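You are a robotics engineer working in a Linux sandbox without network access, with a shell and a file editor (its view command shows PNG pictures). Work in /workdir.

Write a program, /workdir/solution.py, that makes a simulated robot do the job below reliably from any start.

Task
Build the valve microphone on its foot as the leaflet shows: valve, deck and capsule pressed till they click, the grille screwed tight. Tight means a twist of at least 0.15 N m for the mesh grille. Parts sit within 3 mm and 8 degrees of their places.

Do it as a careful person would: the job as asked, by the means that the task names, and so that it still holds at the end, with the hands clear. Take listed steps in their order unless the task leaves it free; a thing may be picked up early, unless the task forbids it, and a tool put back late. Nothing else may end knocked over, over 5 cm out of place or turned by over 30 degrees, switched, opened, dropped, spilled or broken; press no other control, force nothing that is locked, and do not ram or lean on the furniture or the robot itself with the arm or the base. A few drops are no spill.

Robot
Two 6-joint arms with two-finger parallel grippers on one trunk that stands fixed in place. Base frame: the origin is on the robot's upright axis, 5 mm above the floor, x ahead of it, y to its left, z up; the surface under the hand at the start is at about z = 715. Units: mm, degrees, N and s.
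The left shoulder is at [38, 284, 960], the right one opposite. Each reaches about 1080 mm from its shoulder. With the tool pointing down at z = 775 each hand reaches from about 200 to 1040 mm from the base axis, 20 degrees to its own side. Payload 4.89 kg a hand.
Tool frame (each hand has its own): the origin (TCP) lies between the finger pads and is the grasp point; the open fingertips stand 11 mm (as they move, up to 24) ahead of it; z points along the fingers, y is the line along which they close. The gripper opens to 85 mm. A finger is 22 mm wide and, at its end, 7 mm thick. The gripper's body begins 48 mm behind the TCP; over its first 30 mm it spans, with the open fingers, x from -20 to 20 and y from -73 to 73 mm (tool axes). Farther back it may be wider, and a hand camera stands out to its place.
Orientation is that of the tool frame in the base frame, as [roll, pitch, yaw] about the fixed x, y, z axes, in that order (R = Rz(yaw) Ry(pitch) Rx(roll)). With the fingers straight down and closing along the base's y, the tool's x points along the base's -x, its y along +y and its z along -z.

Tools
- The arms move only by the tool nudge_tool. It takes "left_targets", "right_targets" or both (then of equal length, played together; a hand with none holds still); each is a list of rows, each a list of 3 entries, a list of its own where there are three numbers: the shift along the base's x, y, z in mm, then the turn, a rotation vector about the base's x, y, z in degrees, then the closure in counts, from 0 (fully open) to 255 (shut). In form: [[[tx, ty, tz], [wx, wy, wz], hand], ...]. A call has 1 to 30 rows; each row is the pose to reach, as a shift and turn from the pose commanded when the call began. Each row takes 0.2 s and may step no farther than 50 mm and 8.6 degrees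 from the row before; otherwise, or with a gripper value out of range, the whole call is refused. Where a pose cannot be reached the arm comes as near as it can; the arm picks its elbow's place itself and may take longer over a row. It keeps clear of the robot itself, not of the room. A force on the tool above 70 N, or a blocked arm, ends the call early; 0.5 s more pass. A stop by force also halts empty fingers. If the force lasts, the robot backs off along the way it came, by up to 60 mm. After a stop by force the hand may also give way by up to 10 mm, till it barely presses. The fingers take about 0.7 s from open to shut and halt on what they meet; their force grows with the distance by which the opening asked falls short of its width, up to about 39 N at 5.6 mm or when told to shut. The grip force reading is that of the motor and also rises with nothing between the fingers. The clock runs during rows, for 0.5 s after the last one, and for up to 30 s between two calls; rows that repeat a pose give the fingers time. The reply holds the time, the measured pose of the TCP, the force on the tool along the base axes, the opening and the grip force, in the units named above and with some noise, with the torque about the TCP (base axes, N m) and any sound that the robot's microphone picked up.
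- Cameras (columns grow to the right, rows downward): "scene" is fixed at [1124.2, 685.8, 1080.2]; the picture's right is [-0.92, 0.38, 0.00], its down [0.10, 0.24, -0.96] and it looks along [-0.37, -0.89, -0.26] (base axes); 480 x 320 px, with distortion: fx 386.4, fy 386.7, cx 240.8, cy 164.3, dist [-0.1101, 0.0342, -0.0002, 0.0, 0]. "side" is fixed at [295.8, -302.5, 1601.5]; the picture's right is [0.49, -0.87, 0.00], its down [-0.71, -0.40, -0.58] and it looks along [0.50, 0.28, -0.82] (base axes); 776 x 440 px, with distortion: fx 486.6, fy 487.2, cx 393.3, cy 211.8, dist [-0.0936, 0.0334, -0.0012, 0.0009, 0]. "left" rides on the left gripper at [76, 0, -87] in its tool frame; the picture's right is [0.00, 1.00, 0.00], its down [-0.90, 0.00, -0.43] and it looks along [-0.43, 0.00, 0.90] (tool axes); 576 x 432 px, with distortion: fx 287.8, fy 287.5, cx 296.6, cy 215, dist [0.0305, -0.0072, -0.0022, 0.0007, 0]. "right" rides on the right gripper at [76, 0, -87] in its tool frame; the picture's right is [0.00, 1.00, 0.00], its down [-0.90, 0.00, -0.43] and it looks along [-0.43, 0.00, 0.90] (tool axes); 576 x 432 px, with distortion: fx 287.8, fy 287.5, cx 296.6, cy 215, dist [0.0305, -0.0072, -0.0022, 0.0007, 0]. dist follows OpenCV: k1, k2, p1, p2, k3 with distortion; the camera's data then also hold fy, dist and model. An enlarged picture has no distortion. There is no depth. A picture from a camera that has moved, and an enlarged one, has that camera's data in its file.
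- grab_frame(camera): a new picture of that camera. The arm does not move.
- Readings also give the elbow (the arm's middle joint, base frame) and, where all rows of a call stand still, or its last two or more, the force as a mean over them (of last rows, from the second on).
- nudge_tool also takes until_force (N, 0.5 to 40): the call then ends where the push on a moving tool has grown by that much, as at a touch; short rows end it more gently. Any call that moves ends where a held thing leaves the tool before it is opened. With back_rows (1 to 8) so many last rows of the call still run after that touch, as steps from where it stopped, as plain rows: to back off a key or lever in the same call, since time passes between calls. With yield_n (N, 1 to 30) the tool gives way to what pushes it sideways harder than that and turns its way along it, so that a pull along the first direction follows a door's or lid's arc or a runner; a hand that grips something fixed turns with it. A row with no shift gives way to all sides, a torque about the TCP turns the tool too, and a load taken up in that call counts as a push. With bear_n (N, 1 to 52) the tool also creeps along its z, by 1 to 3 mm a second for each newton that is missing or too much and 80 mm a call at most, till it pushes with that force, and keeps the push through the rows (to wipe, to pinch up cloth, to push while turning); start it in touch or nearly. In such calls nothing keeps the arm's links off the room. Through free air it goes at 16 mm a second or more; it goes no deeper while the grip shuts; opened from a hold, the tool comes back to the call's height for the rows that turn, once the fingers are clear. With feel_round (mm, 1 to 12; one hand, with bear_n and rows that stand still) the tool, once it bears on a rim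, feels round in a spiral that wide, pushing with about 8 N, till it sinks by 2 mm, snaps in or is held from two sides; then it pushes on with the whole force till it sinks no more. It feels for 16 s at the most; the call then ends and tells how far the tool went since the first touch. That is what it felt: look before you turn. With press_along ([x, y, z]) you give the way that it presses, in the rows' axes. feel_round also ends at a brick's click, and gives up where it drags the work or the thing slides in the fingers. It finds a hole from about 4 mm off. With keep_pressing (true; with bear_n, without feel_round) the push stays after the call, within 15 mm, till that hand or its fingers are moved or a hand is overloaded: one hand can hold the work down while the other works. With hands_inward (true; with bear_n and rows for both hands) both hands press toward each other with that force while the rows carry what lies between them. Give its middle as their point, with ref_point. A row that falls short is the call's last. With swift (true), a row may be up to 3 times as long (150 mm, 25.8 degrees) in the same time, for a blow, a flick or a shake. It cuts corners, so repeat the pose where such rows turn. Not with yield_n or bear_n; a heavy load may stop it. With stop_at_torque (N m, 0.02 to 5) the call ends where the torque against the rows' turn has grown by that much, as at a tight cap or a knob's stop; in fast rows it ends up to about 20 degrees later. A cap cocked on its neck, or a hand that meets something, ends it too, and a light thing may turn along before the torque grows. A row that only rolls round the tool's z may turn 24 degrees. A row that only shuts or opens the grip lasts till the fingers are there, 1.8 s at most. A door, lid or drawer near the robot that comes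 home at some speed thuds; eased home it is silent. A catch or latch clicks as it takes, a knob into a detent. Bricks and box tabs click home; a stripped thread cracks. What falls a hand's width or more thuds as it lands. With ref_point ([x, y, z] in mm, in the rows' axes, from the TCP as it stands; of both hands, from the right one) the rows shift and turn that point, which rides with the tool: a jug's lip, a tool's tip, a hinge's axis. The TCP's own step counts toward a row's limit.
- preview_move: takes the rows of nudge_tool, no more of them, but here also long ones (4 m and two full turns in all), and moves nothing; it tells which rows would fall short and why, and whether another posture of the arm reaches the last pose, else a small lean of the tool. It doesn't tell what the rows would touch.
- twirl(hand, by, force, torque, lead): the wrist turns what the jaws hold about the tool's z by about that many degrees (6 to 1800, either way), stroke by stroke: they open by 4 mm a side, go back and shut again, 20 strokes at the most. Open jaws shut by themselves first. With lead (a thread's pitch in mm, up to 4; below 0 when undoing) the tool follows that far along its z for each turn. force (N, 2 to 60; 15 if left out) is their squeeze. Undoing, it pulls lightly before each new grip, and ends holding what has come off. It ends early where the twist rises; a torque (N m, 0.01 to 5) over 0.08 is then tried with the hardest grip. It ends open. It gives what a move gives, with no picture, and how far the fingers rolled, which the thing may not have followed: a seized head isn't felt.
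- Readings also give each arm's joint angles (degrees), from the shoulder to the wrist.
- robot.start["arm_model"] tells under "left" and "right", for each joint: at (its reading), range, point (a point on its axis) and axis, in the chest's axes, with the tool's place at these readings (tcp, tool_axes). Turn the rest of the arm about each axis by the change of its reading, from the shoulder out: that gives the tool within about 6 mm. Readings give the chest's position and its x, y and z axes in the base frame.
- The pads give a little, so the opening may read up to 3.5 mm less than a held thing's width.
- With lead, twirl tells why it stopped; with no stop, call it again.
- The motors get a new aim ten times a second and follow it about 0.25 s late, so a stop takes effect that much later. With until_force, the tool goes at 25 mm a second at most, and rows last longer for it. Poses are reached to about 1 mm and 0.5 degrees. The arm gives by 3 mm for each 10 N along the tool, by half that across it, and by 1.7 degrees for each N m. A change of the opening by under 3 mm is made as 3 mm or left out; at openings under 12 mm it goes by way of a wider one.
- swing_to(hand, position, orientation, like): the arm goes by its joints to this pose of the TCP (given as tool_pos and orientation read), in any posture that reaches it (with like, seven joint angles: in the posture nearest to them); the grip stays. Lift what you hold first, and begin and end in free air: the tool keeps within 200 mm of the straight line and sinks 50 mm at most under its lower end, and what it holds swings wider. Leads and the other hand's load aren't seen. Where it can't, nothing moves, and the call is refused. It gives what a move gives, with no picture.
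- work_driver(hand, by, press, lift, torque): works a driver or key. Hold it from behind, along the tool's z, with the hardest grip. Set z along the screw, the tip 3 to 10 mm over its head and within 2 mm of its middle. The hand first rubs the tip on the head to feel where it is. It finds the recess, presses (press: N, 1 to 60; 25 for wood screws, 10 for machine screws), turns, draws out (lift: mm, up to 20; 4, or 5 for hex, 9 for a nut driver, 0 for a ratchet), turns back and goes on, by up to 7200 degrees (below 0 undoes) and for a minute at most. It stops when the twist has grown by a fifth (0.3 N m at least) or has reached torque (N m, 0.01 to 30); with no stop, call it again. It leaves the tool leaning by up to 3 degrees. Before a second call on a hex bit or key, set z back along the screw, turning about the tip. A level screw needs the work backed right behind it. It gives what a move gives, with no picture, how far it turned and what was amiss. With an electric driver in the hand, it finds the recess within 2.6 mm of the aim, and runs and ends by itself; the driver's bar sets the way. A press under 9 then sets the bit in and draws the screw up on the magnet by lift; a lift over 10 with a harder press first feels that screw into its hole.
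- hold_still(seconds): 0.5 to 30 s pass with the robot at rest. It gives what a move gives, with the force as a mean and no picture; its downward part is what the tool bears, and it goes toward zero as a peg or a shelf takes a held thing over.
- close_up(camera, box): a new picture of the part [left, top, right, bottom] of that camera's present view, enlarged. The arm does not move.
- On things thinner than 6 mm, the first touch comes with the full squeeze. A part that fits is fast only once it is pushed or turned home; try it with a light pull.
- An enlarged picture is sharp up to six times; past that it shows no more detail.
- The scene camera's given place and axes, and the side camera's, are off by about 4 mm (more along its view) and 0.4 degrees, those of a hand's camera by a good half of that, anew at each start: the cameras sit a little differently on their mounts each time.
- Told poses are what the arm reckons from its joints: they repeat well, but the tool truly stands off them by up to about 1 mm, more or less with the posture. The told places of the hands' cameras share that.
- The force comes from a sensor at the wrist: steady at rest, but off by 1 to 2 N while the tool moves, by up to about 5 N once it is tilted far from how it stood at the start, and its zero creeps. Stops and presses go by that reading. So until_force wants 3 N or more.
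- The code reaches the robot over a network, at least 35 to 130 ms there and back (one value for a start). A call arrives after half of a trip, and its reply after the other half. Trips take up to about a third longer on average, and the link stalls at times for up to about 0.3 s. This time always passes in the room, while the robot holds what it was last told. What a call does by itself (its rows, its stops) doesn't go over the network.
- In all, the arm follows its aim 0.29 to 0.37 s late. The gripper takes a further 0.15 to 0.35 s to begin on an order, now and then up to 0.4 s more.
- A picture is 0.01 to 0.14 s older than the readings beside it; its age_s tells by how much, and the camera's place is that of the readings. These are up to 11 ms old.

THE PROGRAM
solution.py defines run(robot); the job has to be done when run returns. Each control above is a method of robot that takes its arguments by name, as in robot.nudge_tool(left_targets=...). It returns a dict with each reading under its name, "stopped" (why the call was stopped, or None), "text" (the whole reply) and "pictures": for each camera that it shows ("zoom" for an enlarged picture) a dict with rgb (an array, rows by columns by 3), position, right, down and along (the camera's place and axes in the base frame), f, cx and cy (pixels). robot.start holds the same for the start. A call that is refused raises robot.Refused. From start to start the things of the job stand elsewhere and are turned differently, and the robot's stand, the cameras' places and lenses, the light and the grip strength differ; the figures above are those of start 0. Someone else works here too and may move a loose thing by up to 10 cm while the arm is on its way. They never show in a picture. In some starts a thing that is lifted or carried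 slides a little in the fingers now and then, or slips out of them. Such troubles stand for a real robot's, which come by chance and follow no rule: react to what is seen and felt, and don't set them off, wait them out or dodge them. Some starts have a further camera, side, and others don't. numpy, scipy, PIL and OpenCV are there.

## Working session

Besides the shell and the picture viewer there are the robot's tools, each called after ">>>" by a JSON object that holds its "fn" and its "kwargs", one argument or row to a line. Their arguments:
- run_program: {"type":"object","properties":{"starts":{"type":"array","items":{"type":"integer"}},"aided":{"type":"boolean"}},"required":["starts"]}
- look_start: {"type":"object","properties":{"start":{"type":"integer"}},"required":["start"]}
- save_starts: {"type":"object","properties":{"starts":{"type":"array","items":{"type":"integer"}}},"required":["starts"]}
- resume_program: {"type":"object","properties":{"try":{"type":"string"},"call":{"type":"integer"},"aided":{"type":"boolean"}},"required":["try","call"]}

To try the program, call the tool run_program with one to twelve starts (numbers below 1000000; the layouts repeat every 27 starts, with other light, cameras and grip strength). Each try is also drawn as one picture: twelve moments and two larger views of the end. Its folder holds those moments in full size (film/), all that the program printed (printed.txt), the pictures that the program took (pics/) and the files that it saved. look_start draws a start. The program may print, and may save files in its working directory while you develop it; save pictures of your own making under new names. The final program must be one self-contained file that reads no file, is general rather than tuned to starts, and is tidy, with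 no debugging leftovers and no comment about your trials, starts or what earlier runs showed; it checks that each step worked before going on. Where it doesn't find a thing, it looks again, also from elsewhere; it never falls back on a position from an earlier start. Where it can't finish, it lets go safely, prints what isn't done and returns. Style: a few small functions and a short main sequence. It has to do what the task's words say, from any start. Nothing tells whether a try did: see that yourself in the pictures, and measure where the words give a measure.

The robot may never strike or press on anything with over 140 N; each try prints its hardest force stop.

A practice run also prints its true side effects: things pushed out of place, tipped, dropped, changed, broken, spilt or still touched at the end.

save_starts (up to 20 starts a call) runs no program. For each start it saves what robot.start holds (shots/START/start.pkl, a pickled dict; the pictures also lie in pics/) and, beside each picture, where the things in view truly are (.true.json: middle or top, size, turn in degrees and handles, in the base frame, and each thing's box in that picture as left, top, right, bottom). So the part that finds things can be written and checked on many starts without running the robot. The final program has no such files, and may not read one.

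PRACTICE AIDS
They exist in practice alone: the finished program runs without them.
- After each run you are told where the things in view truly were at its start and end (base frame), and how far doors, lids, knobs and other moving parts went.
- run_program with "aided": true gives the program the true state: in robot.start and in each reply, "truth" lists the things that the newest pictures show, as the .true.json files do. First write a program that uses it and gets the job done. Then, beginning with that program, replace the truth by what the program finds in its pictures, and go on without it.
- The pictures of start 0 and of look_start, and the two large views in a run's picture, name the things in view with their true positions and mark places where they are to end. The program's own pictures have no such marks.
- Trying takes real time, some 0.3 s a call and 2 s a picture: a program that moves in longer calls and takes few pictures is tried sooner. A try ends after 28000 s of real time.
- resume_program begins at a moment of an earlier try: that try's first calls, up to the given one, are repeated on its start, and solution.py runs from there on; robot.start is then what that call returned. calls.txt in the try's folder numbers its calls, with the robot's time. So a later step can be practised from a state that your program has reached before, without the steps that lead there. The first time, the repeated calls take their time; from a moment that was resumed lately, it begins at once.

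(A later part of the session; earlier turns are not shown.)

```bash
cd /workdir
cat src/p2_shapes.py src/p3_fit.py
```

```text
# ---------------------------------------------------------------- the parts' shapes

# Each part is a few turned bodies at nominal size, upright as it is built in: (place of the body's axis,
# whether it is opaque, profile). A profile lists (radius, height, 1 for a sharp edge).
AXIS, RODS, STUDS = (0, 0), ((15.2, 0), (-15.2, 0)), tuple(itertools.product((5.05, -5.05), (15.55, -15.55)))
BODIES = {
    'foot': [(AXIS, True, [(0, 0, 0), (57.9, 0, 1), (57.9, 10.85, 1), (14, 17, 0), (11.5, 17, 0), (11.5, 38, 0),
                        (24, 38, 1), (24, 44.06, 1), (20.18, 44.06, 1), (20.18, 49.33, 1), (12.59, 49.33, 1),
                        (12.59, 56.96, 1), (11.17, 56.96, 1), (11.17, 49.33, 1), (0, 49.33, 0)]),
             *[(rod, True, [(0, 49, 0), (2.11, 49, 0), (2.11, 133.02, 1), (1.29, 134.1, 1), (0, 134.1, 0)])
               for rod in RODS]],
    'can': [(AXIS, True, [(0, 0, 0), (9.6, 0, 1), (10.54, 1.1, 1), (10.54, 21.5, 1), (9.6, 22.6, 1), (6.91, 22.6, 1),
                       (0, 22.6, 0)])],
    'card': [(AXIS, True, [(0, 0, 0), (19.67, 0, 1), (19.67, 2.82, 1), (11.8, 2.82, 1), (11.8, 13.89, 1),
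                        (9.11, 13.89, 1), (9.11, 2.82, 1), (0, 2.82, 0)]),
             *[(rod, False, [(2.65, 2.82, 1)]) for rod in RODS],
             *[(stud, False, [(1.6, 3.85, 1)]) for stud in STUDS]],
    'valve': [(AXIS, True, [(0, 0, 0), (8, 0, 0), (8.93, 1.1, 1), (8.93, 12.1, 1), (5.44, 12.1, 0), (5.44, 35, 0),
                         (7.78, 35, 0), (7.78, 37.45, 1), (0, 37.45, 0)]),
              (AXIS, False, [(0, 13, 0), (8.9, 13, 0), (8.9, 37, 0), (7, 42, 0), (0, 44.8, 0)])],
    'deck': [(AXIS, True, [(0, 0, 0), (19.75, 0, 1), (19.75, 9.73, 1), (19.75, 17.65, 1), (5.18, 17.65, 1),
                        (5.18, 9.73, 1), (0, 9.73, 0)]),
             *[(rod, False, [(2.5, 0, 1)]) for rod in RODS]],
    'capsule': [(AXIS, True, [(0, 0, 0), (3.9, 0, 1), (4.95, 1.1, 1), (4.95, 7.4, 1), (14.95, 7.4, 1),
                           (14.95, 18.15, 1), (13.97, 19.3, 1), (11.34, 19.3, 1), (0, 19.3, 0)])],
    'ring': [(AXIS, True, [(20.6, 0, 1), (24.2, 0, 1), (24.2, 9.8, 1), (20.6, 9.8, 1), (20.6, 0, 0)])],
    'tube': [(AXIS, True, [(20.6, 0, 1), (24, 0, 1), (24, 83.5, 1), (20.6, 83.5, 1), (20.6, 0, 0)])],
    'grille': [(AXIS, True, [(20, 0, 1), (24.28, 0, 1), (24.28, 10.2, 1), (24.28, 39.7, 1), (21.95, 45.4, 1),
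                          (12, 49.6, 0), (0, 50, 0), (0, 42, 0), (20, 42, 0), (20, 0, 0)])],
    'foam': [(AXIS, True, [(24.8, 0, 1), (29.47, 0, 1), (29.47, 35.8, 1), (27, 43.8, 0), (18.9, 49.8, 0), (0, 52, 0),
                        (0, 36, 0), (24.8, 36, 0), (24.8, 0, 0)])],
    'holder': [(AXIS, True, [(6, 0, 0), (12, 0, 1), (12, 9.5, 1), (6, 9.5, 1), (6, 0, 0)])],
}

# The leaflet's steps: how high above the foot's sole each part sits, and how high it begins to be guided.
SEATS = {'can': (49.6, 57), 'card': (72.2, 134.1), 'valve': (75.5, 85.8), 'deck': (128.9, 134.1),
         'capsule': (140.3, 146.8), 'ring': (44.4, 146.8), 'tube': (54.3, 146.8), 'grille': (139, 147),
         'foam': (153, 189)}
CLICKING = ('valve', 'deck', 'capsule')
KEYED = ('card', 'deck')
REVERSIBLE = ('ring', 'tube')


class Lathe:
    """One turned body."""

    def __init__(self, place, opaque, profile, size, raised=0):
        self.x, self.y = np.multiply(place, size)
        self.opaque, self.profile = opaque, np.add(profile, (0, raised, 0)) * (size, size, 1)
        self.low = self.profile[:, 1].min() - 30
        corners = (self.profile[:, :2] - (0, self.low)) * 4
        section = np.zeros(corners.max(0)[::-1].astype(int) + 120, np.uint8)
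        cv2.fillPoly(section, [np.round(corners * 8).astype(np.int32)], 1, shift=3)
        self.field = (cv2.distanceTransform(1 - section, cv2.DIST_L2, 5)
                      - cv2.distanceTransform(section, cv2.DIST_L2, 5) + section) / 4
        self.circles = self.sweep([(r, z, a, 0, 0, 1) for r, z, sharp in self.profile if sharp
                                   for a in np.linspace(0, 2 * np.pi, int(np.clip(4 * r, 20, 80)), False)])

    def distance(self, points):
        """From the surface, below zero inside; the field holds it at four places to the millimetre."""
        z = (points[..., 2] - self.low) * 4 + 0.5
        r = np.sqrt((points[..., 0] - self.x) ** 2 + (points[..., 1] - self.y) ** 2) * 4 + 0.5
        row, column = np.clip(z, 0, self.field.shape[0] - 1), np.minimum(r, self.field.shape[1] - 1)
        return self.field[row.astype(int), column.astype(int)] + np.sqrt((z - row) ** 2 + (r - column) ** 2) / 4

    def sweep(self, rows):
        """Points and directions from rows of radius, height, angle and the rates at which these change."""
        r, z, a, dr, dz, around = np.reshape(rows, (-1, 6)).T
        cos, sin = np.cos(a), np.sin(a)
        return np.stack([np.transpose([self.x + r * cos, self.y + r * sin, z]),
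                         unit(np.transpose([dr * cos - around * sin, dr * sin + around * cos, dz]))], 1)

    def outline(self, eye):
        """Points and directions along the sharp edges, and along the contour as seen from eye."""
        rows = []
        distance, facing = np.hypot(eye[0] - self.x, eye[1] - self.y), np.arctan2(eye[1] - self.y, eye[0] - self.x)
        for (r, z, _), (dr, dz, _) in zip(self.profile.tolist(), np.diff(self.profile, axis=0).tolist()):
            if dz > 1.5 and abs(r + dr / dz * (eye[2] - z)) < distance:
                aside, n = np.arccos((r + dr / dz * (eye[2] - z)) / distance), min(int(dz / 1.5) + 1, 30)
                rows += [(r + (k + 0.5) / n * dr, z + (k + 0.5) / n * dz, facing + a, dr, dz, 0)
                         for a in (aside, -aside) for k in range(n)]
        return np.vstack([self.circles, self.sweep(rows)])


class Part:
    """A thing of the job: its shape, and its pose (under its middle, z along its axis) once that is known."""

    def __init__(self, name, size, pose=None, built=()):
        self.name, self.size, self.pose, self.swell = name, size, pose, 0
        self.built, self.spin_known, self.handled = built, False, False
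        self.bodies = [Lathe(*body, size) for body in BODIES[name]]
        self.bodies += [Lathe(*body, size, SEATS[other][0]) for other in built for body in BODIES[other]]
        corners = np.vstack([body.profile[:, :2] for body in self.bodies])
        self.radius, self.height = corners.max(0)
        self.reach = np.hypot(self.radius, self.height / 2)
        self.rim = np.array([(r * np.cos(a), r * np.sin(a), z) for r, z in self.bodies[0].profile[:, :2] if r
                             for a in np.arange(16) * np.pi / 8])

    @property
    def middle(self):
        return self.pose[:3, 3] + self.pose[:3, 2] * self.height / 2

    def distance(self, points):
        local = apply(inv(self.pose), points)
        return np.min([body.distance(local) for body in self.bodies], 0)

    def hides(self, points, eye):
        """Which points the part hides from eye; both are given in its own frame."""
        way = unit(eye - points)
        nearest = dot(UP * self.height / 2 - points, way)
        depth = np.linspace(np.maximum(nearest - self.reach, 0.7), np.maximum(nearest + self.reach, 0.7),
                            int(self.reach) + 10)
        ray = points + depth[..., None] * way
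        return np.any([(body.distance(ray) < -0.2).any(0) for body in self.bodies if body.opaque], 0)

    def edges(self, eye, most):
        """At most so many points on the edges that show from eye, all in the part's own frame.

        Holes and studs count only once it is known how the part is turned about its axis.
        """
        edges = np.vstack([body.outline(eye) for body in self.bodies if body.opaque or not body.x or self.spin_known])
        edges = edges[::len(edges) // most + 1]
        return edges[~self.hides(edges[:, 0], eye)]


def pad_edges(side):
    """Edges of a fully open finger's pad that its camera sees, in the tool frame."""
    lines = np.array([[(-10.69, 42.5, 6), (-10.69, 42.5, -22)], [(-6, 42.5, 11), (6, 42.5, 11)],
                      [(9.7, 44, 9.72), (9.7, 49, 9.72)], [(10.69, 49.42, 6), (10.69, 49.42, -24)],
                      [(10.69, 44.38, 6), (10.69, 44.38, -24)], [(10.69, 44.5, -25.89), (10.69, 49, -25.89)]])
    return np.array([(a + k * (b - a), unit(b - a)) for a, b in lines * (1, side, 1) for k in np.linspace(0, 1, 14)])


@functools.lru_cache(maxsize=None)
def hand_balls(width):
    """The hand at this opening as balls (x, y, z, radius) in the tool frame."""
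    half, tip = width / 2, fingertip(width)
    knuckle = 54 + width / 8
    bars = [(7.5, (half + 3.5, tip - 3.5), (half + 3.5, tip - 34), 3.5),
            (5.5, (half + 6, tip - 11), (half + 6, tip - 36), 5.7),
            (8, (half + 10, tip - 42), (half + 10, tip - 42), 7.5),
            (14, (half + 7, tip - 46), (13, -72), 6.5),
            (5, (half + 16, tip - 45), (knuckle, -52), 10.5),
            (5, (knuckle, -52), (knuckle - 5, -78), 11),
            (5, (knuckle - 5, -78), (30, -80), 11),
            (14, (3, -55), (14, -55), 7)]
    balls = [(x, side * y, z, r) for wide, a, b, r in bars for side in (1, -1)
             for x in np.linspace(-wide, wide, int(2 * wide / r / 1.3) + 2)
             for y, z in np.linspace(a, b, int(norm(np.subtract(a, b)) / r / 1.1) + 1)]
    body = [(0, 0, -80, 26), (0, 0, -103, 40), (0, 0, -130, 44), (45, 0, -118, 12), (60, 0, -110, 12)]
    camera = [(x, y, z, 14) for x, z in ((73, -100), (86, -94)) for y in (-4, 4)]
    return np.array(balls + body + camera)


# ---------------------------------------------------------------- fitting shapes to pictures

def toned(picture):
    return cv2.GaussianBlur(np.sqrt(picture.astype('f4') + 8), (0, 0), 1.0)


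class View:
    """An undistorted picture of a hand's camera."""

    def __init__(self, rgb, matrix, tool, eye):
        self.rgb, self.matrix, self.tool, self.eye = rgb, matrix, tool, eye
        self.f, self.centre, self.size = matrix[0, 0], matrix[:2, 2], np.array(rgb.shape[1::-1])

    @property
    def pose(self):
        return self.tool @ self.eye

    def pixels(self, seen):
        return self.centre + self.f * seen[..., :2] / seen[..., 2:]

    def shows(self, pixels, margin=3):
        return ((pixels > margin) & (pixels < self.size - 1 - margin)).all(-1)

    def trace(self, relative, edges):
        """Pixels and normals of the edges of a model with this pose relative to the camera."""
        pixels = self.pixels(apply(relative, edges[:, 0]))
        along = unit(self.pixels(apply(relative, edges[:, 0] + 0.1 * edges[:, 1])) - pixels)
        return pixels, along[:, ::-1] * (1, -1)

    def grain(self, blur):
        """How strong the edges are and which way they run, as a vector of twice their angle."""
        twice, power = 0, 1.2 ** 2
        for tone in map(toned, cv2.split(self.rgb)):
            slope = (cv2.Sobel(tone, -1, 1, 0) + 1j * cv2.Sobel(tone, -1, 0, 1)) ** 2
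            twice += slope
            power += abs(slope)
        return cv2.GaussianBlur(np.dstack([twice.real / power, twice.imag / power]), (0, 0), blur)

    def sketch(self):
        """The grain in hundredths, blurred so that an edge counts from a millimetre or two away."""
        return np.round(100 * self.grain(max(1.3, self.f / 400))).astype(np.int8)

    def match(self, pose, edges, moves):
        """How well edges with this pose lie on those of the picture, after each of the moves."""
        relative = inv(self.pose) @ pose
        nu, nv = self.trace(relative, edges)[1].T
        seen = apply(relative, edges[:, 0]).astype('f4') + (moves @ self.pose[:3, :3]).astype('f4')[:, None]
        pixels = np.float32(self.f) / np.maximum(seen[..., 2:], 1) * seen[..., :2] + self.centre.astype('f4')
        grain = cv2.remap(self.sketch, pixels, None, cv2.INTER_NEAREST).astype('f4')
        return grain.reshape(len(moves), -1) @ np.c_[nu * nu - nv * nv, 2 * nu * nv].astype('f4').ravel() / 100

    def best_shift(self, pixels, normals, reach):
        """The shift of at most reach pixels that lays a traced outline best on the picture's edges."""
        reach, shown = int(reach), self.shows(pixels)
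        (u, v), (nu, nv) = np.round(pixels[shown]).astype(int).T, normals[shown].T
        stencil = np.zeros((*self.rgb.shape[:2], 2), 'f4')
        np.add.at(stencil, (v, u), np.c_[nu * nu - nv * nv, 2 * nu * nv])
        grain = cv2.copyMakeBorder(self.grain(2), reach, reach, reach, reach, cv2.BORDER_CONSTANT)
        return np.array(cv2.minMaxLoc(cv2.matchTemplate(grain, stencil, cv2.TM_CCORR))[3]) - reach

    def snap(self, pixels, normals, reach):
        """For each point, the distance along its normal to the likeliest edge, and that edge's strength."""
        t = np.arange(-int(2.5 * reach) - 3, int(2.5 * reach) + 4.0)
        lines = pixels[:, None] + normals[:, None] * t[:, None]
        (left, top), (right, bottom) = np.clip([lines.min((0, 1)) - 8, lines.max((0, 1))], 0, self.size - 9).astype(int)
        patch, lines = toned(self.rgb[top:bottom + 9, left:right + 9]), lines - (left, top)
        tone = sum(cv2.remap(patch, (lines + k * normals[:, None, ::-1] * (1, -1)).astype('f4'), None,
                             cv2.INTER_LINEAR, borderMode=cv2.BORDER_REPLICATE) for k in (-1.5, 0, 1.5))
        slope = norm(tone[:, 2:] - tone[:, :-2], axis=2) / 6
        before, peak, after, t = slope[:, :-2], slope[:, 1:-1], slope[:, 2:], t[2:-2]
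        strength = (peak >= before) * (peak > after) * peak ** 2 / (peak ** 2 + 0.25 ** 2)
        best = np.arange(len(pixels)), (strength * np.exp(-0.5 * (t / reach) ** 2)).argmax(1)
        exact = 0.5 * (before - after)[best] / np.minimum((before - 2 * peak + after)[best], -1e-6)
        return t[best[1]] + np.clip(exact, -1, 1), strength[best] * self.shows(pixels)


def solve(errors, x, weights, spread, tolerance):
    """A few robust Gauss-Newton steps that make errors(x) small; spread is what x may plausibly be."""
    for _ in range(3):
        error = errors(x)
        slopes = np.array([(errors(x + d) - error) / 1e-3 for d in np.eye(len(x)) * 1e-3])
        weighted = slopes * weights / (1 + (error / tolerance) ** 2)
        x = x - np.linalg.solve(weighted @ slopes.T + np.diag(spread ** -2.0), weighted @ error + x / spread ** 2)
    return x


def align(sights, place, spread, slack=0, reaches=(0.8, 0.5, 0.3, 0.2)):
    """Find the parameters x that lay the models' edges on those of the pictures.

    sights lists (view, edges) and place(x) each model's pose relative to that camera. The models may
    be up to slack mm off at first. Gives x, and for each sight the share of its edges that are found.
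    """
    spread = np.array(spread, float)
    x = np.zeros(len(spread))
    for reach in ([slack] if slack else []) + list(reaches):
        marks, weights, found = [], [], []
        for (view, edges), relative in zip(sights, place(x)):
            pixels, normals = view.trace(relative, edges)
            per_mm = view.f / np.median(apply(relative, edges[:, 0])[:, 2])
            if reach is slack:
                offset, strength = normals @ view.best_shift(pixels, normals, slack * per_mm), view.shows(pixels)
            else:
                offset, strength = view.snap(pixels, normals, max(reach * per_mm, 1.3))
            marks.append((pixels + normals * offset[:, None], normals))
            weights.append(strength * min(1, 100 / len(edges)) * (0.1 if reach is slack else 3))
            found.append((strength * (abs(offset) < max(0.25 * per_mm, 1.2))).sum() / max(view.shows(pixels).sum(), 1))

        def errors(x):
            return np.concatenate([dot(view.pixels(apply(relative, edges[:, 0])) - mark, normals) for
                                   (view, edges), relative, (mark, normals) in zip(sights, place(x), marks)])
        x = solve(errors, x, np.concatenate(weights), spread, 50 if reach is slack else 0.6 + 2 * reach)
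    return x, np.array(found)


def grown(percent):
    return np.diag([1 + percent / 100] * 3 + [1])


def behind(eye, points, centres, radii):
    """Which points the balls hide from eye."""
    along = unit(points - eye) @ (centres - eye).T
    nearest = np.clip(along, 0, norm(points - eye, axis=1)[:, None])
    return (dot(centres - eye, centres - eye) - 2 * nearest * along + nearest ** 2 < radii ** 2).any(1)


def visible_edges(part, view, hiders=(), width=None, most=999):
    """The part's edges that neither the hiders nor the view's own fingers, at this opening, hide."""
    eye = view.pose[:3, 3]
    edges = part.edges(apply(inv(part.pose), eye[None])[0], most)
    points = apply(part.pose, edges[:, 0])
    shown = view.shows(view.pixels(apply(inv(view.pose), points)), -20)
    for other in hiders:
        if other.name != part.name and behind(eye, part.middle[None], other.middle[None], other.reach + part.reach):
            shown &= ~other.hides(apply(inv(other.pose), points), apply(inv(other.pose), eye[None])[0])
    if width is not None:
        balls = hand_balls(round(width))[:-9]
        shown &= ~behind(eye, points, apply(view.tool, balls[:, :3]), balls[:, 3])
    return edges[shown]


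def locate(part, views, spread, axes=np.eye(3), hiders=(), width=None, **search):
    """Correct the part's pose from the views; spread tells how far it may shift along and turn about the axes.

    Gives the share of its edges that the pictures bear out.
    """
    pivot, start = frame(part.middle, axes), part.pose
    sights = [(view, visible_edges(part, view, hiders, width)) for view in views]
    sights = [sight for sight in sights if len(sight[1]) > 10]
    if not sights:
        return 0
    cameras, rest = np.array([inv(view.pose) @ pivot for view, _ in sights]), inv(pivot) @ start
    x, found = align(sights, lambda x: cameras @ (step(x) @ grown(part.swell + x[6]) @ rest), spread, **search)
    part.pose, part.swell = pivot @ step(x) @ rest, part.swell + x[6]
    return found.mean()


def calibrate_by_pads(arm):
    """Find how the hand's camera truly sits, from the open fingers' pads."""
    arm.open_to(85)
    arm.pad_sights = [(arm.look(apply(arm.pose, np.array([[0, 46 * side, -8]]))[0], 27), pad_edges(side))
                      for side in (1, -1)]
    fits = []
    for eye in (arm.told_eye @ shift(z=depth) for depth in range(-9, 10, 3)):
        x, found = align(arm.pad_sights, lambda x: [inv(eye @ step(x))] * 2, [2, 2, 2, 0.25, 0.25, 0.25], 8)
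        fits.append((found.mean(), eye @ step(x)))
    arm.eye = max(fits, key=lambda fit: fit[0])[1]


def calibrate_on_foot(arm, foot, views):
    """Fit the camera's mount, the foot's pose and the parts' size to views from several sides."""
    sights = [(view, visible_edges(foot, view, width=85)) for view in views] + arm.pad_sights
    tools = np.array([inv(view.tool) @ foot.pose for view in views])

    def place(x):
        eye = inv(arm.eye @ step(x[:6]))
        return [*(eye @ tools @ step(x[6:12]) @ grown(x[12])), eye, eye]
    spread = [1, 1, 1, 0.3, 0.3, 0.3, 3, 3, 3, 0.1, 0.1, 3, 2]
    x, found = align(sights, place, spread, reaches=(1.5, 1, 0.6, 0.4, 0.3, 0.3))
    arm.eye = arm.eye @ step(x[:6])
    for view in views:
        view.eye = arm.eye
    return Part('foot', foot.size * (1 + x[12] / 100), foot.pose @ step(x[6:12])), found.mean()
```

```bash
cd /workdir && cat src/p4_stereo.py src/p5_plan.py
```

```text
# ---------------------------------------------------------------- depth from three pictures

def texture(view):
    """The picture's fine detail, evened out in contrast."""
    grey = toned(view.rgb).mean(2)
    detail = grey - cv2.GaussianBlur(grey, (0, 0), 3)
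    return detail / np.sqrt(cv2.GaussianBlur(detail ** 2, (0, 0), 3) + 0.03 ** 2)


def stereo(views):
    """The depth at every second pixel of the first view, where the two others bear it out; else 0."""
    first, nearness = views[0], np.arange(0, 1 / 170, 5e-5)
    own, *others = (texture(view) for view in views)

    def mean(picture):
        return cv2.blur(picture, (11, 11))[::2, ::2]

    def likeness(view, other, near):
        relative = inv(view.pose) @ first.pose
        warp = view.matrix @ (relative[:3, :3] + near * np.outer(relative[:3, 3], UP)) @ inv(first.matrix)
        moved = cv2.warpPerspective(other, warp, first.size.tolist(), flags=cv2.INTER_LINEAR | cv2.WARP_INVERSE_MAP)
        return mean(moved * own) / np.sqrt(mean(moved ** 2) + 0.02)
    scores = np.array([np.minimum(*(likeness(view, other, near) for view, other in zip(views[1:], others)))
                       for near in nearness]) / np.sqrt(mean(own ** 2) + 0.02)
    best = np.clip(scores.argmax(0), 1, len(nearness) - 2)
    before, peak, after = (np.take_along_axis(scores, best[None] + k, 0)[0] for k in (-1, 0, 1))
    rival = functools.reduce(np.maximum, (score * (abs(best - k) > 4) for k, score in enumerate(scores)))
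    sure = (peak > 0.6) & (peak > rival + 0.15) & (best > 8) & (peak >= before) & (peak >= after)
    sure = cv2.filterSpeckles((best * sure).astype(np.int16), 0, 30, 1)[0] > 0
    exact = best + np.clip(0.5 * (before - after) / np.minimum(before - 2 * peak + after, -1e-6), -0.5, 0.5)
    return sure / (nearness[1] * exact)


class Scan:
    """The points in the room that three nearby views show, without those on the arms."""

    def __init__(self, views, arms):
        self.view, self.depth = views[0], stereo(views)
        v, u = np.nonzero(self.depth)
        rays = np.c_[2 * u, 2 * v, np.ones(len(u))] @ inv(self.view.matrix).T
        points, eye = apply(self.view.pose, rays * self.depth[v, u, None]), self.view.pose[:3, 3]
        centres, radii = (np.concatenate(both) for both in zip(*(robot_balls(a.side, a.joints, 85) for a in arms)))
        large = (norm(centres - eye, axis=1) > 200) & (radii > 10)
        free = ~np.concatenate([behind(eye, some, centres[large], radii[large] + 25)
                                for some in np.array_split(apply(self.view.pose, rays * 2000), 20)])
        self.depth[v, u] *= free
        self.points = points[free & ((points > (220, -1000, 600)) & (points < (1350, 1000, 1500))).all(1)]

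    def votes(self, points):
        """1 for points that this scan saw too, -1 for those that it looked through."""
        seen = apply(inv(self.view.pose), points)
        pixels = self.view.pixels(seen)
        shown = self.view.shows(pixels) & (seen[:, 2] > 0)
        u, v = (pixels * shown[:, None] / 2).astype(int).T
        depth, tolerance = self.depth[v, u] * shown, 10 + 0.03 * seen[:, 2]
        return (depth > 0) * (1 * (abs(depth - seen[:, 2]) < tolerance) - (depth > seen[:, 2] + 2 * tolerance))


def cloud(scans):
    """The points that, like their neighbours, no other scan contradicts."""
    points = np.vstack([scan.points for scan in scans])
    votes = sum(scan.votes(points) for scan in scans)
    tree = cKDTree(points)
    nearby = np.concatenate([votes[tree.query(some, 30)[1]].mean(1) for some in np.array_split(points, 20)])
    return points[(votes > 0) & (nearby > 0.7)]


def table_height(points):
    near = points[(points[:, 0] < 950) & (abs(points[:, 2] - 720) < 50), 2]
    counts, levels = np.histogram(near, np.arange(670, 771))
    counts = ndimage.gaussian_filter1d(counts * 1.0, 1.5)
    peaks = (counts == ndimage.maximum_filter1d(counts, 7)) & (counts > 0.4 * counts.max())
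    return levels[peaks.argmax()] + 0.5


def distance_field(solid):
    """How many cells each cell is from the nearest solid one."""
    flat = np.array([cv2.distanceTransform(np.uint8(~layer), cv2.DIST_L2, 0) ** 2 for layer in solid])
    layers = np.arange(len(solid), dtype='f4')[:, None, None]
    return np.sqrt([(flat + (layers - layer) ** 2).min(0) for layer in layers])


class Clutter:
    """All that stands on the bench, as solid cells. A tall thing whose top was not seen is taken to go on upward."""
    CELL, CORNER, SHAPE = 10, np.array([200, -1000, 680]), (116, 201, 83)

    def __init__(self, points, table, scans):
        counts = np.zeros(self.SHAPE, 'f4')
        np.add.at(counts, self.cells(points[points[:, 2] > table + 28]), 1)
        solid = (counts > 0) & (ndimage.uniform_filter(counts, 3) * 27 > 11.5)
        groups = ndimage.label(ndimage.maximum_filter(solid, (5, 5, 9)))[0]
        levels = self.CORNER[2] + self.CELL * np.arange(self.SHAPE[2])
        solid &= np.isin(groups, groups[..., levels < table + 100])
        tops = (levels * solid).max(-1)
        high = np.argwhere(tops > table + 110)
        feet = np.c_[self.CORNER[:2] + self.CELL * high, tops[tuple(high.T)]]
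        above = (feet[:, None] + UP * np.arange(20, 200, 10)[:, None]).reshape(-1, 3)
        seen_through = sum(scan.votes(above) < 0 for scan in scans).reshape(-1, 18).sum(1) > 2
        open_ended = tuple(high[~seen_through].T)
        solid[open_ended] |= levels > tops[open_ended][:, None]
        tops[open_ended] = levels[-1]
        self.towers = self.CORNER[:2] + self.CELL * np.argwhere(tops > table + 300)
        bridged = ndimage.minimum_filter1d(ndimage.maximum_filter1d(solid | (levels < table), 31), 23)
        self.solid = bridged & (levels <= tops[..., None])
        self.field = self.CELL * distance_field(self.solid)

    def cells(self, points):
        cells = np.clip(((points - self.CORNER) / self.CELL + 0.5).astype(int), 0, np.array(self.SHAPE) - 1)
        return tuple(np.moveaxis(cells, -1, 0))

    def distance(self, points):
        return self.field[self.cells(points)] + np.maximum(self.CORNER[0] - points[..., 0], 0)


# ---------------------------------------------------------------- keeping clear

LINK_RADII = (62, 62, 64, 46, 46, 46)
MAST_PLACE, MAST_RADIUS = (-55, 0), 25
BOARD_THICKNESS = 12


def robot_balls(side, joints, width, load=None):
    """Centres and radii of the balls that make up an arm, with the points of a load in its tool frame."""
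    poses, links = chain(side, joints)
    hand = hand_balls(round(width))
    if load is not None:
        hand = np.vstack([hand, np.c_[load, np.zeros(len(load))]])
    centres, radii = [apply(poses, hand[:, :3])], [hand[:, 3]]
    for ends, radius, count in zip(links, LINK_RADII, (12, 4, 15, 6, 5, 5)):
        centres.append(np.linspace(*ends, count, axis=-2))
        radii.append(np.full(count, radius))
    return np.concatenate(centres, -2), np.concatenate(radii)


def thinned(radii):
    """The indices of all large balls, and of some of the small ones."""
    return np.flatnonzero((radii > 12) | (np.arange(len(radii)) % 7 == 0))


class World:
    """What is known of the bench: its height, the board, the parts and whatever else stands there."""

    def __init__(self, arms):
        self.arms, self.parts, self.scans, self.mishaps, self.uses = arms, {}, [], [], collections.Counter()
        self.table, self.board, self.clutter, self.margin, self.daring = 850, None, None, 0, 0
        self.builder = self.size = self.ground = None

    @property
    def foot(self):
        return self.parts['foot']

    @property
    def to_do(self):
        return list(SEATS)[len(self.foot.built) if self.parts else 0:]

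    def partner(self, arm):
        return self.arms[arm is self.arms[0]]

    def others(self, part):
        """The other parts, beginning with the foot."""
        return [other for other in self.parts.values() if other.name != part.name]

    def beyond_board(self, points):
        pose, half = self.board
        return norm(np.maximum(abs(apply(inv(pose), points)[..., :2]) - half, 0), axis=-1)

    def level(self, points):
        """The height of the table or the board under the points."""
        return self.table + BOARD_THICKNESS * (self.beyond_board(points) == 0)

    def floor(self, points):
        """Distance from the table top and the board."""
        height = points[..., 2] - self.table
        if self.board is None:
            return height
        beyond, above = self.beyond_board(points), height - BOARD_THICKNESS
        return np.minimum(height, np.where(above > 0, np.hypot(beyond, above), np.where(beyond > 0, beyond, above)))

    def clearance(self, arm, joints, width=None, ignore=()):
        """The least distance from the arm and its load, at these joint angles, to anything else.

        With a width it is the room for close work with that opening: the load is left out, and
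        distances count the more, the better the thing's place is known.
        """
        reachable, close = ~np.isnan(joints).any(-1), width is not None
        width, load = (width, None) if close else (arm.width, arm.load)
        centres, radii = robot_balls(arm.side, joints[reachable], width, load)
        exact, rough = (np.where(radii < 4, 5, 2), 0.4) if close else (np.ones(len(radii)), 1)
        gaps = (self.floor(centres) - radii) * exact
        gaps = np.minimum(gaps, norm(centres[..., :2] - MAST_PLACE, axis=-1) - MAST_RADIUS - radii)
        if self.clutter:
            margin = self.margin - self.daring
            gaps = np.minimum(gaps, (self.clutter.distance(centres) - radii - margin) * rough - close)
        for part in self.parts.values():
            if part.name not in ignore and part is not arm.part:
                near = np.nonzero(norm(centres - part.middle, axis=-1) < part.reach + radii + 30)
                gap = (part.distance(centres[near]) - radii[near[1]]) * (exact[near[1]] if part.name == 'foot' else 1)
                gaps[near] = np.minimum(gaps[near], gap)
        for other in self.arms:
            if other is not arm and other.name not in ignore:
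                theirs, sizes = robot_balls(other.side, other.joints, other.width, other.load)
                theirs, sizes = theirs[thinned(sizes)], sizes[thinned(sizes)]
                for k in thinned(radii):
                    gaps[:, k] = np.minimum(gaps[:, k], (cdist(centres[:, k], theirs) - sizes).min(1) - radii[k] - 40)
        result = np.full(reachable.shape, -99.0)
        result[reachable] = gaps.min(-1)
        return result


def joint_line(start, goal):
    return np.linspace(start, goal, int(abs(goal - start) @ (1, 1, 0.7, 0.4, 0.4, 0.2) / 2) + 2)


def detour(arm, pose, k, random):
    """The k-th try at a pose by which to leave or reach this one: above it, anywhere round it, or drawn in."""
    if k <= 5:
        return shift(z=40 * k) @ pose
    out = (pose[:3, 3] - arm_base(arm.side)) * (1, 1, 0)
    move = random.normal(size=3) * 12 * (k % 10) if k % 3 else unit(out) * random.uniform(260, 450) - out
    return shift(*move + UP * random.uniform(0, 200)) @ pose


def route(world, arm, goal):
    """Joint angles along a clear way to the goal pose: straight, or over things, or by a detour."""
    start, end = arm.joints, joints_for(arm.side, goal, leeway=4)
    if np.isnan(end).any():
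        raise NoWay('a pose is out of reach')
    margins = world.clearance(arm, np.array([start, end])) - 1
    random = np.random.default_rng(0)
    for k in range(300):
        detours = [detour(arm, pose, k, random) for pose in (arm.pose, goal)]
        corners = [start, *(q for q in joints_for(arm.side, np.array(detours)) if k and not np.isnan(q).any()), end]
        way = np.vstack([joint_line(a, b) for a, b in zip(corners, corners[1:])])
        gained = 1.3 * np.arange(len(way))
        wanted = np.minimum(20 - k / 22, np.minimum(margins[0] + gained, margins[1] + gained[::-1]))
        if all((world.clearance(arm, way[::n]) > wanted[::n]).all() for n in (7, 1)):
            return way
    raise NoWay('no clear way for the %s arm' % arm.name)


def travel(world, arm, goal):
    """Take the tool to the goal through free air; if it meets something, go back and allow more room."""
    way = route(world, arm, goal)
    fine = chain(arm.side, np.vstack([np.linspace(a, b, 4)[1:] for a, b in zip(way, way[1:])]))[0]
    rows = [arm.pose]
    for pose, following in zip(fine, fine[1:]):
        move, rotation = difference(rows[-1], following)
        if norm(move) > 42 or norm(rotation) > 8:
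            rows.append(pose)
    reply = arm.follow(rows[1:] + [goal, goal])
    if re.search('blocked|force', reply['stopped'] or ''):
        reached = np.argmin([norm(np.concatenate(difference(row, arm.pose))) for row in rows])
        arm.follow(rows[max(reached - 1, 0)::-1])
        world.margin += 10
    unhindered(reply)


def visit(world, arm, poses):
    """Go to each of the poses to which there is a way."""
    for pose in poses:
        with contextlib.suppress(NoWay):
            travel(world, arm, pose)
            yield pose


def viewpoints(world, arm, point, distances, count, pitches=(-12, 0, 12), leans=(0, 12, 24, 36), room=35):
    """Tool poses from which the hand's camera sees the point, from sides that differ as much as they can."""
    sideways = unit(np.cross(point - arm_base(arm.side), UP))
    fan = [turn(z=angle)[:3, :3] @ sideways * lean for lean in leans for angle in (0, 50, -50)[:3 if lean > 20 else 1]]
    axes = (np.array([turn(*lean) for lean in fan])[:, None, None]
            @ np.array([turn(z=yaw) for yaw in range(-135, 136, 15)])[:, None]
            @ np.array([turn(y=-pitch) @ DOWN for pitch in pitches])).reshape(-1, 4, 4)
    sight = arm.eye[:3, :3] @ unit(np.array([0, -0.2, 1]))
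    poses = np.vstack([shift(*point) @ axes @ shift(*-arm.eye[:3, 3] - d * sight) for d in distances])
    ways = poses[:, :3, :3] @ sight
    usable = (ways[:, 2] < -0.8) | (min(pitches) > 45)
    usable[usable] = world.clearance(arm, joints_for(arm.side, poses[usable])) > room
    poses, ways, chosen = poses[usable], ways[usable], []
    marks = np.c_[ways, 0.25 * poses[:, :3, 0]]
    gaps = 1 - norm(ways - ways.sum(0) / max(len(ways), 1), axis=1)
    for _ in range(min(count, len(poses))):
        distance = norm(marks - marks[gaps.argmax()], axis=1)
        chosen.append(poses[gaps.argmax()])
        gaps = distance if len(chosen) == 1 else np.minimum(gaps, distance)
    return chosen
```

```bash
cd /workdir && cat src/p6_find.py src/p8_grasp.py
```

```text
# ---------------------------------------------------------------- finding things

UPRIGHT = [turn()]
LEANING = [turn(z=angle) @ turn(y=tilt) for tilt in (15, 30, 162) for angle in range(0, 360, 45)]
TOPPLED = [turn(y=180)] + [turn(z=angle) @ turn(y=90) for angle in range(0, 360, 24)]

# Hue, how far it may be off, and the least and the most saturation.
COLOURS = {'can': (18, 18, 0.4, 1), 'card': (120, 45, 0.2, 1), 'capsule': (220, 25, 0.4, 1), 'deck': (42, 17, 0.25, 1),
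           'ring': (0, 16, 0.45, 1), 'foam': (22, 18, 0.55, 1), 'tube': (35, 25, 0.1, 0.6), 'grille': (25, 35, 0, 0.7),
           'valve': (0, 180, 0, 0.4), 'holder': (0, 180, 0, 0.4)}


def grid(half, spacing):
    """Level shifts in a square."""
    steps = np.arange(-half, half + 1e-6, spacing)
    return np.stack(np.meshgrid(steps, steps, [0]), -1).reshape(-1, 3)


def placed(part, pose):
    part = copy.copy(part)
    part.pose = pose
    return part


def slide(part, views, moves=np.zeros((1, 3)), hiders=()):
    """The part after the move with which it matches the views best.

    Its score tells how well its edges match on average, its evidence how many of them match.
    """
    total, count = np.zeros(len(moves)), 0
    for view in views:
        if view.shows(view.pixels(apply(inv(view.pose), part.middle[None])))[0]:
            edges = visible_edges(part, view, hiders, most=170 if len(moves) > 20 else 999)
            if len(edges) > 10:
                total, count = total + view.match(part.pose, edges, moves), count + len(edges)
    part = placed(part, shift(*moves[total.argmax()]) @ part.pose)
    part.score, part.evidence = total.max() / (count + 80), total.max() - 0.25 * count
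    return part


def best(parts, count):
    return sorted(parts, key=lambda part: -part.score)[:count]


def spun(part, views, hiders=(), angles=range(0, 180, 6)):
    """A part with two rods or holes, turned about its axis to match the views."""
    part = copy.copy(part)
    part.spin_known = True
    return max((slide(placed(part, part.pose @ turn(z=angle)), views, grid(1.5, 1.5), hiders)
                for angle in angles), key=lambda fit: fit.evidence)


def likely_feet(views, places):
    """Fits of the foot, of any size, near these places, the likeliest first."""
    moves, feet = np.vstack([grid(40, 3.2) + UP * z for z in (-5, 3)]), []
    for foot in best([slide(placed(foot, frame(place)), views, moves)
                      for foot in [Part('foot', size) for size in (0.94, 1, 1.06)] for place in places], 12):
        foot = spun(foot, views)
        locate(foot, views, [5, 5, 8, 0.1, 0.1, 8, 4], width=85, reaches=(4, 3, 2, 1.4, 1, 0.7))
        pose = foot.pose @ shift(z=-foot.swell * foot.height / 200)
        feet.append(slide(Part('foot', foot.size * (1 + foot.swell / 100), pose), views))
    return best([foot for foot in feet
                 if not any(norm(foot.middle - rival.middle) < 10 and rival.score > foot.score for rival in feet)], 6)


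def find_board(foot, views):
    """The pose of the middle of the board under the foot, and half its length and width."""
    distances = np.arange(70, 330)
    rim = np.array([((x, y, 0), (0, 1, 0)) for x in (-6, 0) for y in range(-80, 81, 5)], float)
    lines = np.array([sum(view.match(pose @ shift(150), rim, np.outer(distances - 150, pose[:3, 0])) for view in views)
                      for pose in (foot.pose @ turn(z=angle) for angle in range(360))]).reshape(4, 90, -1)
    angle = lines.max(2).sum(0).argmax()
    ahead, back = distances[lines[:, angle].argmax(1)].reshape(2, 2)
    half = (ahead + back) / 2
    return foot.pose @ turn(z=angle) @ shift(*(ahead - back) / 2) @ turn(z=90 * half.argmax()), np.sort(half)[::-1]


def hue_share(part, views):
    """How much of the part's surface shows the colour that it should have."""
    hue, tolerance, least, most = COLOURS[part.name]
    samples = []
    for view in views:
        pixels = view.pixels(apply(inv(view.pose) @ part.pose, part.rim * (0.9, 0.9, 0.96) + UP * 0.02 * part.height))
        u, v = pixels[view.shows(pixels)].astype(int).T
        samples += list(view.rgb[v, u])
    h, s, _ = cv2.cvtColor(np.float32([samples + [(0, 0, 0)]]) / 255, cv2.COLOR_RGB2HSV)[0].T
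    return np.mean((abs((h - hue + 180) % 360 - 180) <= tolerance) & (s >= least) & (s <= most))


def guesses(world, part, views, places, postures, moves):
    """For each place and posture, the best match of the part as it would rest nearby."""
    foot, others = world.foot, world.others(part)
    for place in places:
        spots = place + moves
        spots[:, 2] = world.level(spots) + 14 * (norm((spots - foot.middle)[:, :2], axis=1) < foot.radius)
        for other in others:
            spots = spots[norm((spots - other.middle)[:, :2], axis=1) > (25 if other is foot else other.radius + 5)]
        for posture in postures if len(spots) else ():
            pose = frame(axes=world.board[0][:3, :3]) @ posture @ shift(z=-part.height / 2)
            pose = shift(*place[:2], world.table - apply(pose, part.rim)[:, 2].min()) @ pose
            yield slide(placed(part, pose), views, spots - (*place[:2], world.table), others if len(places) < 5 else ())


def perched(world, part, views):
    """The best matches of the part over its seat: upright on the foot's axis, and cocked."""
    seat, middle, heights = seats(world, part)[0], shift(z=part.height / 2), np.outer(np.arange(0, 100, 1.5), UP)
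    around = (heights[:, None] + grid(9, 1.8)).reshape(-1, 3)
    cocked = [slide(placed(part, seat @ middle @ lean @ inv(middle)), views, around, [world.foot])
              for lean in LEANING[:8]]
    return [slide(placed(part, seat), views, heights, [world.foot]), *best(cocked, 1)]


def likeliest(world, part, views, places, postures):
    """Seek the part in these postures round the places, then in all postures where it seems to be."""
    rough = best(guesses(world, part, views, places, postures, grid(49, 2.8)), 3)
    near = [guess.middle for guess in rough if guess.score > 0.8 * rough[0].score] or places[:1]
    postures = UPRIGHT + LEANING + TOPPLED + [turn(z=12) @ posture for posture in TOPPLED[1:]]
    fits = best(guesses(world, part, views, near, postures, grid(16, 2)), 8)
    if part.name == world.to_do[0]:
        fits += perched(world, part, views)
    for fit in fits:
        locate(fit, views, [4, 4, 3, 8, 8, 0.01, 0.3], fit.pose[:3, :3], world.others(part), reaches=(2, 1.3, 0.8, 0.5))
    fits = [slide(fit, views, hiders=world.others(part)) for fit in fits]
    for fit in fits:
        fit.score += 0.3 * min(hue_share(fit, views), 0.4)
    return max(fits, key=lambda fit: (fit.score > best(fits, 1)[0].score - 0.04, fit.evidence))


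def recognise(world, names, views, places):
    """Seek these parts round the places, and enter those that are found."""
    for postures, enough in ((UPRIGHT, 0.55), (UPRIGHT + LEANING[8:16:2] + TOPPLED, 0.45)):
        def seek(name):
            return likeliest(world, Part(name, world.size), views, places, postures)
        fits = [seek(name) for name in names if name not in world.parts]
        while fits and best(fits, 1)[0].score > enough:
            fit, *fits = best(fits, len(fits))
            if any(norm((fit.middle - other.middle)[:2]) < other.radius for other in world.others(fit)[1:]):
                fits.append(seek(fit.name))
            else:
                world.parts[fit.name] = fit


# ---------------------------------------------------------------- choosing grasps

# For each part: the radius that the pads hold, how near they may come to the end that lies away
# from the hand, whether that end is the part's top, and how little such a hold is liked.
HOLDS = {'can': [(10.54, 9.5, False, 0), (10.54, 14.8, False, 1), (10.54, 6, True, 1)],
         'card': [(11.8, 4.2, False, 0), (11.8, 8.5, False, 15), (19.67, 7, True, 1)],
         'valve': [(8.93, 18, False, 0), (8.93, 18, True, 1)],
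         'deck': [(19.75, 2.5, False, 0), (19.75, 8, False, 10), (19.75, 13, False, 25), (19.75, 2.5, True, 1)],
         'capsule': [(14.95, 8.6, False, 0), (14.95, 13, False, 15), (14.95, 2, True, 1)],
         'ring': [(24.2, 1.4, False, 0), (24.2, 1.4, True, 0), (24.2, 5, False, 20), (24.2, 5, True, 20)],
         'tube': [(24, 50, False, 0), (24, 50, True, 0)],
         'grille': [(24.28, 14, False, 0), (24.28, 22, True, 1)],
         'foam': [(29.47, 18, False, 0), (29.47, 24, True, 1)]}

# How the pads may lie on a part: the tool's tilt against the part's axis, where that axis crosses the
# pads (off their middle, and in from their end), and how little such a grip is liked.
TILTS = [(0, 0, 3.5, 0)] + [(sign * tilt, sign * aside, depth, cost) for tilt, aside, depth, cost in (
    (8, 2, 3.5, 1.5), (15, 3.75, 3.5, 3), (22, 5.5, 3.5, 4.5), (30, 7.5, 3.5, 6), (36, 7.5, 3.5, 7.5),
    (42, 7.5, 3.5, 9), (45, 0, 3.5, 13), (52, 7.5, 3.5, 15), (60, 0, 3.5, 20), (75, 0, 4, 25),
    (90, 0, 7, 30), (90, 0, 3, 35)) for sign in (1, -1)]
BEARINGS = np.array([turn(z=angle) for angle in np.arange(0, 360, 7.5)])
HALF_TURN = len(BEARINGS) // 2
NEVER, OPENING, STANDOFF = 1000, 11, 50

Grip = collections.namedtuple('Grip', 'pose width cost kind')


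def pads_at(low, width, tilt, aside, depth):
    """The tool's pose in a part's frame, with the pads' lowest point at height low."""
    height = low + 3.5 + (7.5 - abs(aside)) * abs(np.sin(np.radians(tilt)))
    return shift(z=height) @ DOWN @ turn(y=-tilt) @ shift(-aside, 0, depth - fingertip(width))


def end_for_end(part):
    return shift(z=part.height) @ turn(y=180)


def grips(part):
    """The ways to hold the part, each at bearing zero, the best first; the last of them are by its two ends."""
    options = []
    for (radius, low, top, extra), (*tilt, cost) in itertools.product(HOLDS[part.name], TILTS):
        width = 2 * radius * part.size
        pose = (end_for_end(part) if top else turn()) @ pads_at(low * part.size, width, *tilt)
        options.append(Grip(pose, width, cost + extra, (part.name, len(options))))
    for way in (90, -90) if part.height + OPENING < 85 else ():
        pose = shift(z=part.height / 2) @ turn(x=way) @ shift(z=0.65 * part.radius - fingertip(part.height))
        options.append(Grip(pose, part.height, 50, (part.name, len(options))))
    return sorted(options, key=lambda grip: grip.cost)


def awkwardness(world, arm, poses, width, rise, ignore=(), back=STANDOFF):
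    """How tight it is to grip or let go at these tool poses, and to rise from there; NEVER if too tight."""
    backs = [poses @ shift(z=-z) for z in np.linspace(0, back, 4)]
    rises = [shift(z=z) @ poses for z in np.linspace(0, rise, int(rise / 25) + 2)]
    joints = joints_for(arm.side, np.array(backs + rises))
    room = np.where(np.isnan(joints).any((0, 2)), 0, 20.0)
    for k, q in enumerate(joints):
        alive, opened = room > 1.5, k < len(backs) and width > 0
        if alive.any():
            room[alive] = np.minimum(room[alive], world.clearance(arm, q[alive], width + OPENING * opened, ignore))
    spare = np.nan_to_num(np.minimum(joints - JOINT_RANGE[0], JOINT_RANGE[1] - joints).min((0, 2)))
    lean = 1 + poses[:, 2, 2]
    failed = sum(norm((poses - pose) * (60, 60, 60, 1), axis=(1, 2)) < 40 for pose in world.mishaps)
    return np.where(room > 1.5, 40 / np.maximum(room, 1.5) + 30 / (3 + spare) + 30 * lean ** 2 + 20 * failed, NEVER)


def spins(pose):
    """The pose, turned about the vertical to all bearings."""
    return shift(*pose[:3, 3]) @ BEARINGS @ frame(axes=pose[:3, :3])


def on_foot(world, pose):
    return norm((pose - world.foot.pose)[:2, 3]) < world.foot.radius


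def headroom(world, part, pose):
    """How far the part has to rise from this pose to be free."""
    lowest = apply(pose, part.rim)[:, 2].min()
    return max(45, on_foot(world, pose) * (world.foot.pose[2, 3] + world.foot.height + 20 - lowest))


def plan_grasp(world, arm, part, goals):
    """The best grip with which the arm can take the part to one of these poses, however turned; else None."""
    chosen, outlooks = Grip(None, 0, NEVER, None), [outlook(world, part, spins(goal)) for goal in goals]
    for grip in grips(part):
        if grip.cost + 4 + np.min(outlooks) > chosen.cost:
            break
        taking = grip.cost + 3 * world.uses[grip.kind] ** 2 + awkwardness(
            world, arm, part.pose @ BEARINGS @ grip.pose, grip.width, headroom(world, part, part.pose), [part.name])
        for goal, later in zip(goals, outlooks):
            if taking.min() + later.min() + 2 > chosen.cost or (on_foot(world, goal) and abs(grip.pose[2, 2]) < 0.6):
                continue
            giving = later + awkwardness(world, arm, spins(goal) @ grip.pose, grip.width, headroom(world, part, goal),
                                         [part.name])
            keyed = part.spin_known and on_foot(world, goal)
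            costs = taking + (np.minimum(giving, np.roll(giving, HALF_TURN)) if keyed else giving.min())
            if costs.min() < chosen.cost:
                chosen = grip._replace(pose=BEARINGS[costs.argmin()] @ grip.pose, cost=costs.min())
    return chosen if chosen.cost < NEVER else None


def outlook(world, part, poses):
    """How awkward it would be to take the part up again from these poses, by its top, and to set it upright."""
    if abs(poses[0, 2, 2]) > 0.3:
        return np.zeros(len(poses))
    radius, low, *_ = np.multiply(HOLDS[part.name][0], part.size)
    poses = np.array([shift(*pose[:3, 3]) @ turn(z=bearing(pose[:3, 2])) @ turn(y=90) for pose in poses])
    ends = [turn(), end_for_end(part)][:1 + (part.name in REVERSIBLE)]
    holds = [end @ turn(z=spin) @ pads_at(low, 2 * radius, tilt, 0, 3.5)
             for end in ends for spin in (0, 180) for tilt in (45, -45)]
    return np.min([awkwardness(world, world.builder, poses @ hold, 2 * radius, 45, [part.name, *SIDES])
                   for hold in holds], 0).clip(0, 100)


def seats(world, part):
    """The poses in which the part belongs on the foot, but for a turn about its axis."""
    seat = world.foot.pose @ shift(z=SEATS[part.name][0] * part.size)
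    return [seat, seat @ end_for_end(part)] if part.name in REVERSIBLE else [seat]


def free_spots(world, arm, part):
    """A few places on the bench where this arm can put the part down and the building arm has room."""
    spots = world.foot.pose[:3, 3] + grid(400, 20)
    spots = spots[[cv2.pointPolygonTest(world.ground, spot[:2].tolist(), False) > 0 for spot in spots]]
    spots[:, 2] = world.level(spots)
    spots = spots[(world.level(spots[:, None] + grid(1, 2) * (part.reach + 6)) == spots[:, 2:]).all(1)]
    room = np.min([norm((spots - other.middle)[:, :2], axis=1) - other.reach for other in world.others(part)], 0)
    merit = np.minimum(room - part.radius, 90)
    above = np.array([shift(*spot + UP * 60) @ BEARINGS[::12] @ DOWN for spot in spots])
    for worker in {arm, world.builder}:
        joints = joints_for(worker.side, above)
        merit += np.clip(world.clearance(worker, joints, ignore=[*SIDES, *BODIES]).max(1), -20, 30)
        merit -= 0.1 * np.maximum(norm(spots - arm_base(worker.side), axis=1) - 750, 0)
    chosen = []
    for spot in spots[np.argsort(-merit)]:
        if all(norm(spot - other) > 70 for other in chosen):
            chosen.append(spot)
    return chosen[:3]


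def rests(part):
    """The tilts at which the part may be put down: upright, or on its side; from there a card falls upright."""
    side = 65 if part.name == 'card' else 90
    return (0,), (side, -side)


def stands(world, arm, part, tilts):
    """Poses at free spots in which the part rests with its axis tilted by so much."""
    poses = [turn(y=tilt) @ shift(z=-part.height / 2) for tilt in tilts]
    return [shift(*spot - UP * apply(pose, part.rim)[:, 2].min()) @ pose
            for spot in free_spots(world, arm, part) for pose in poses]
```

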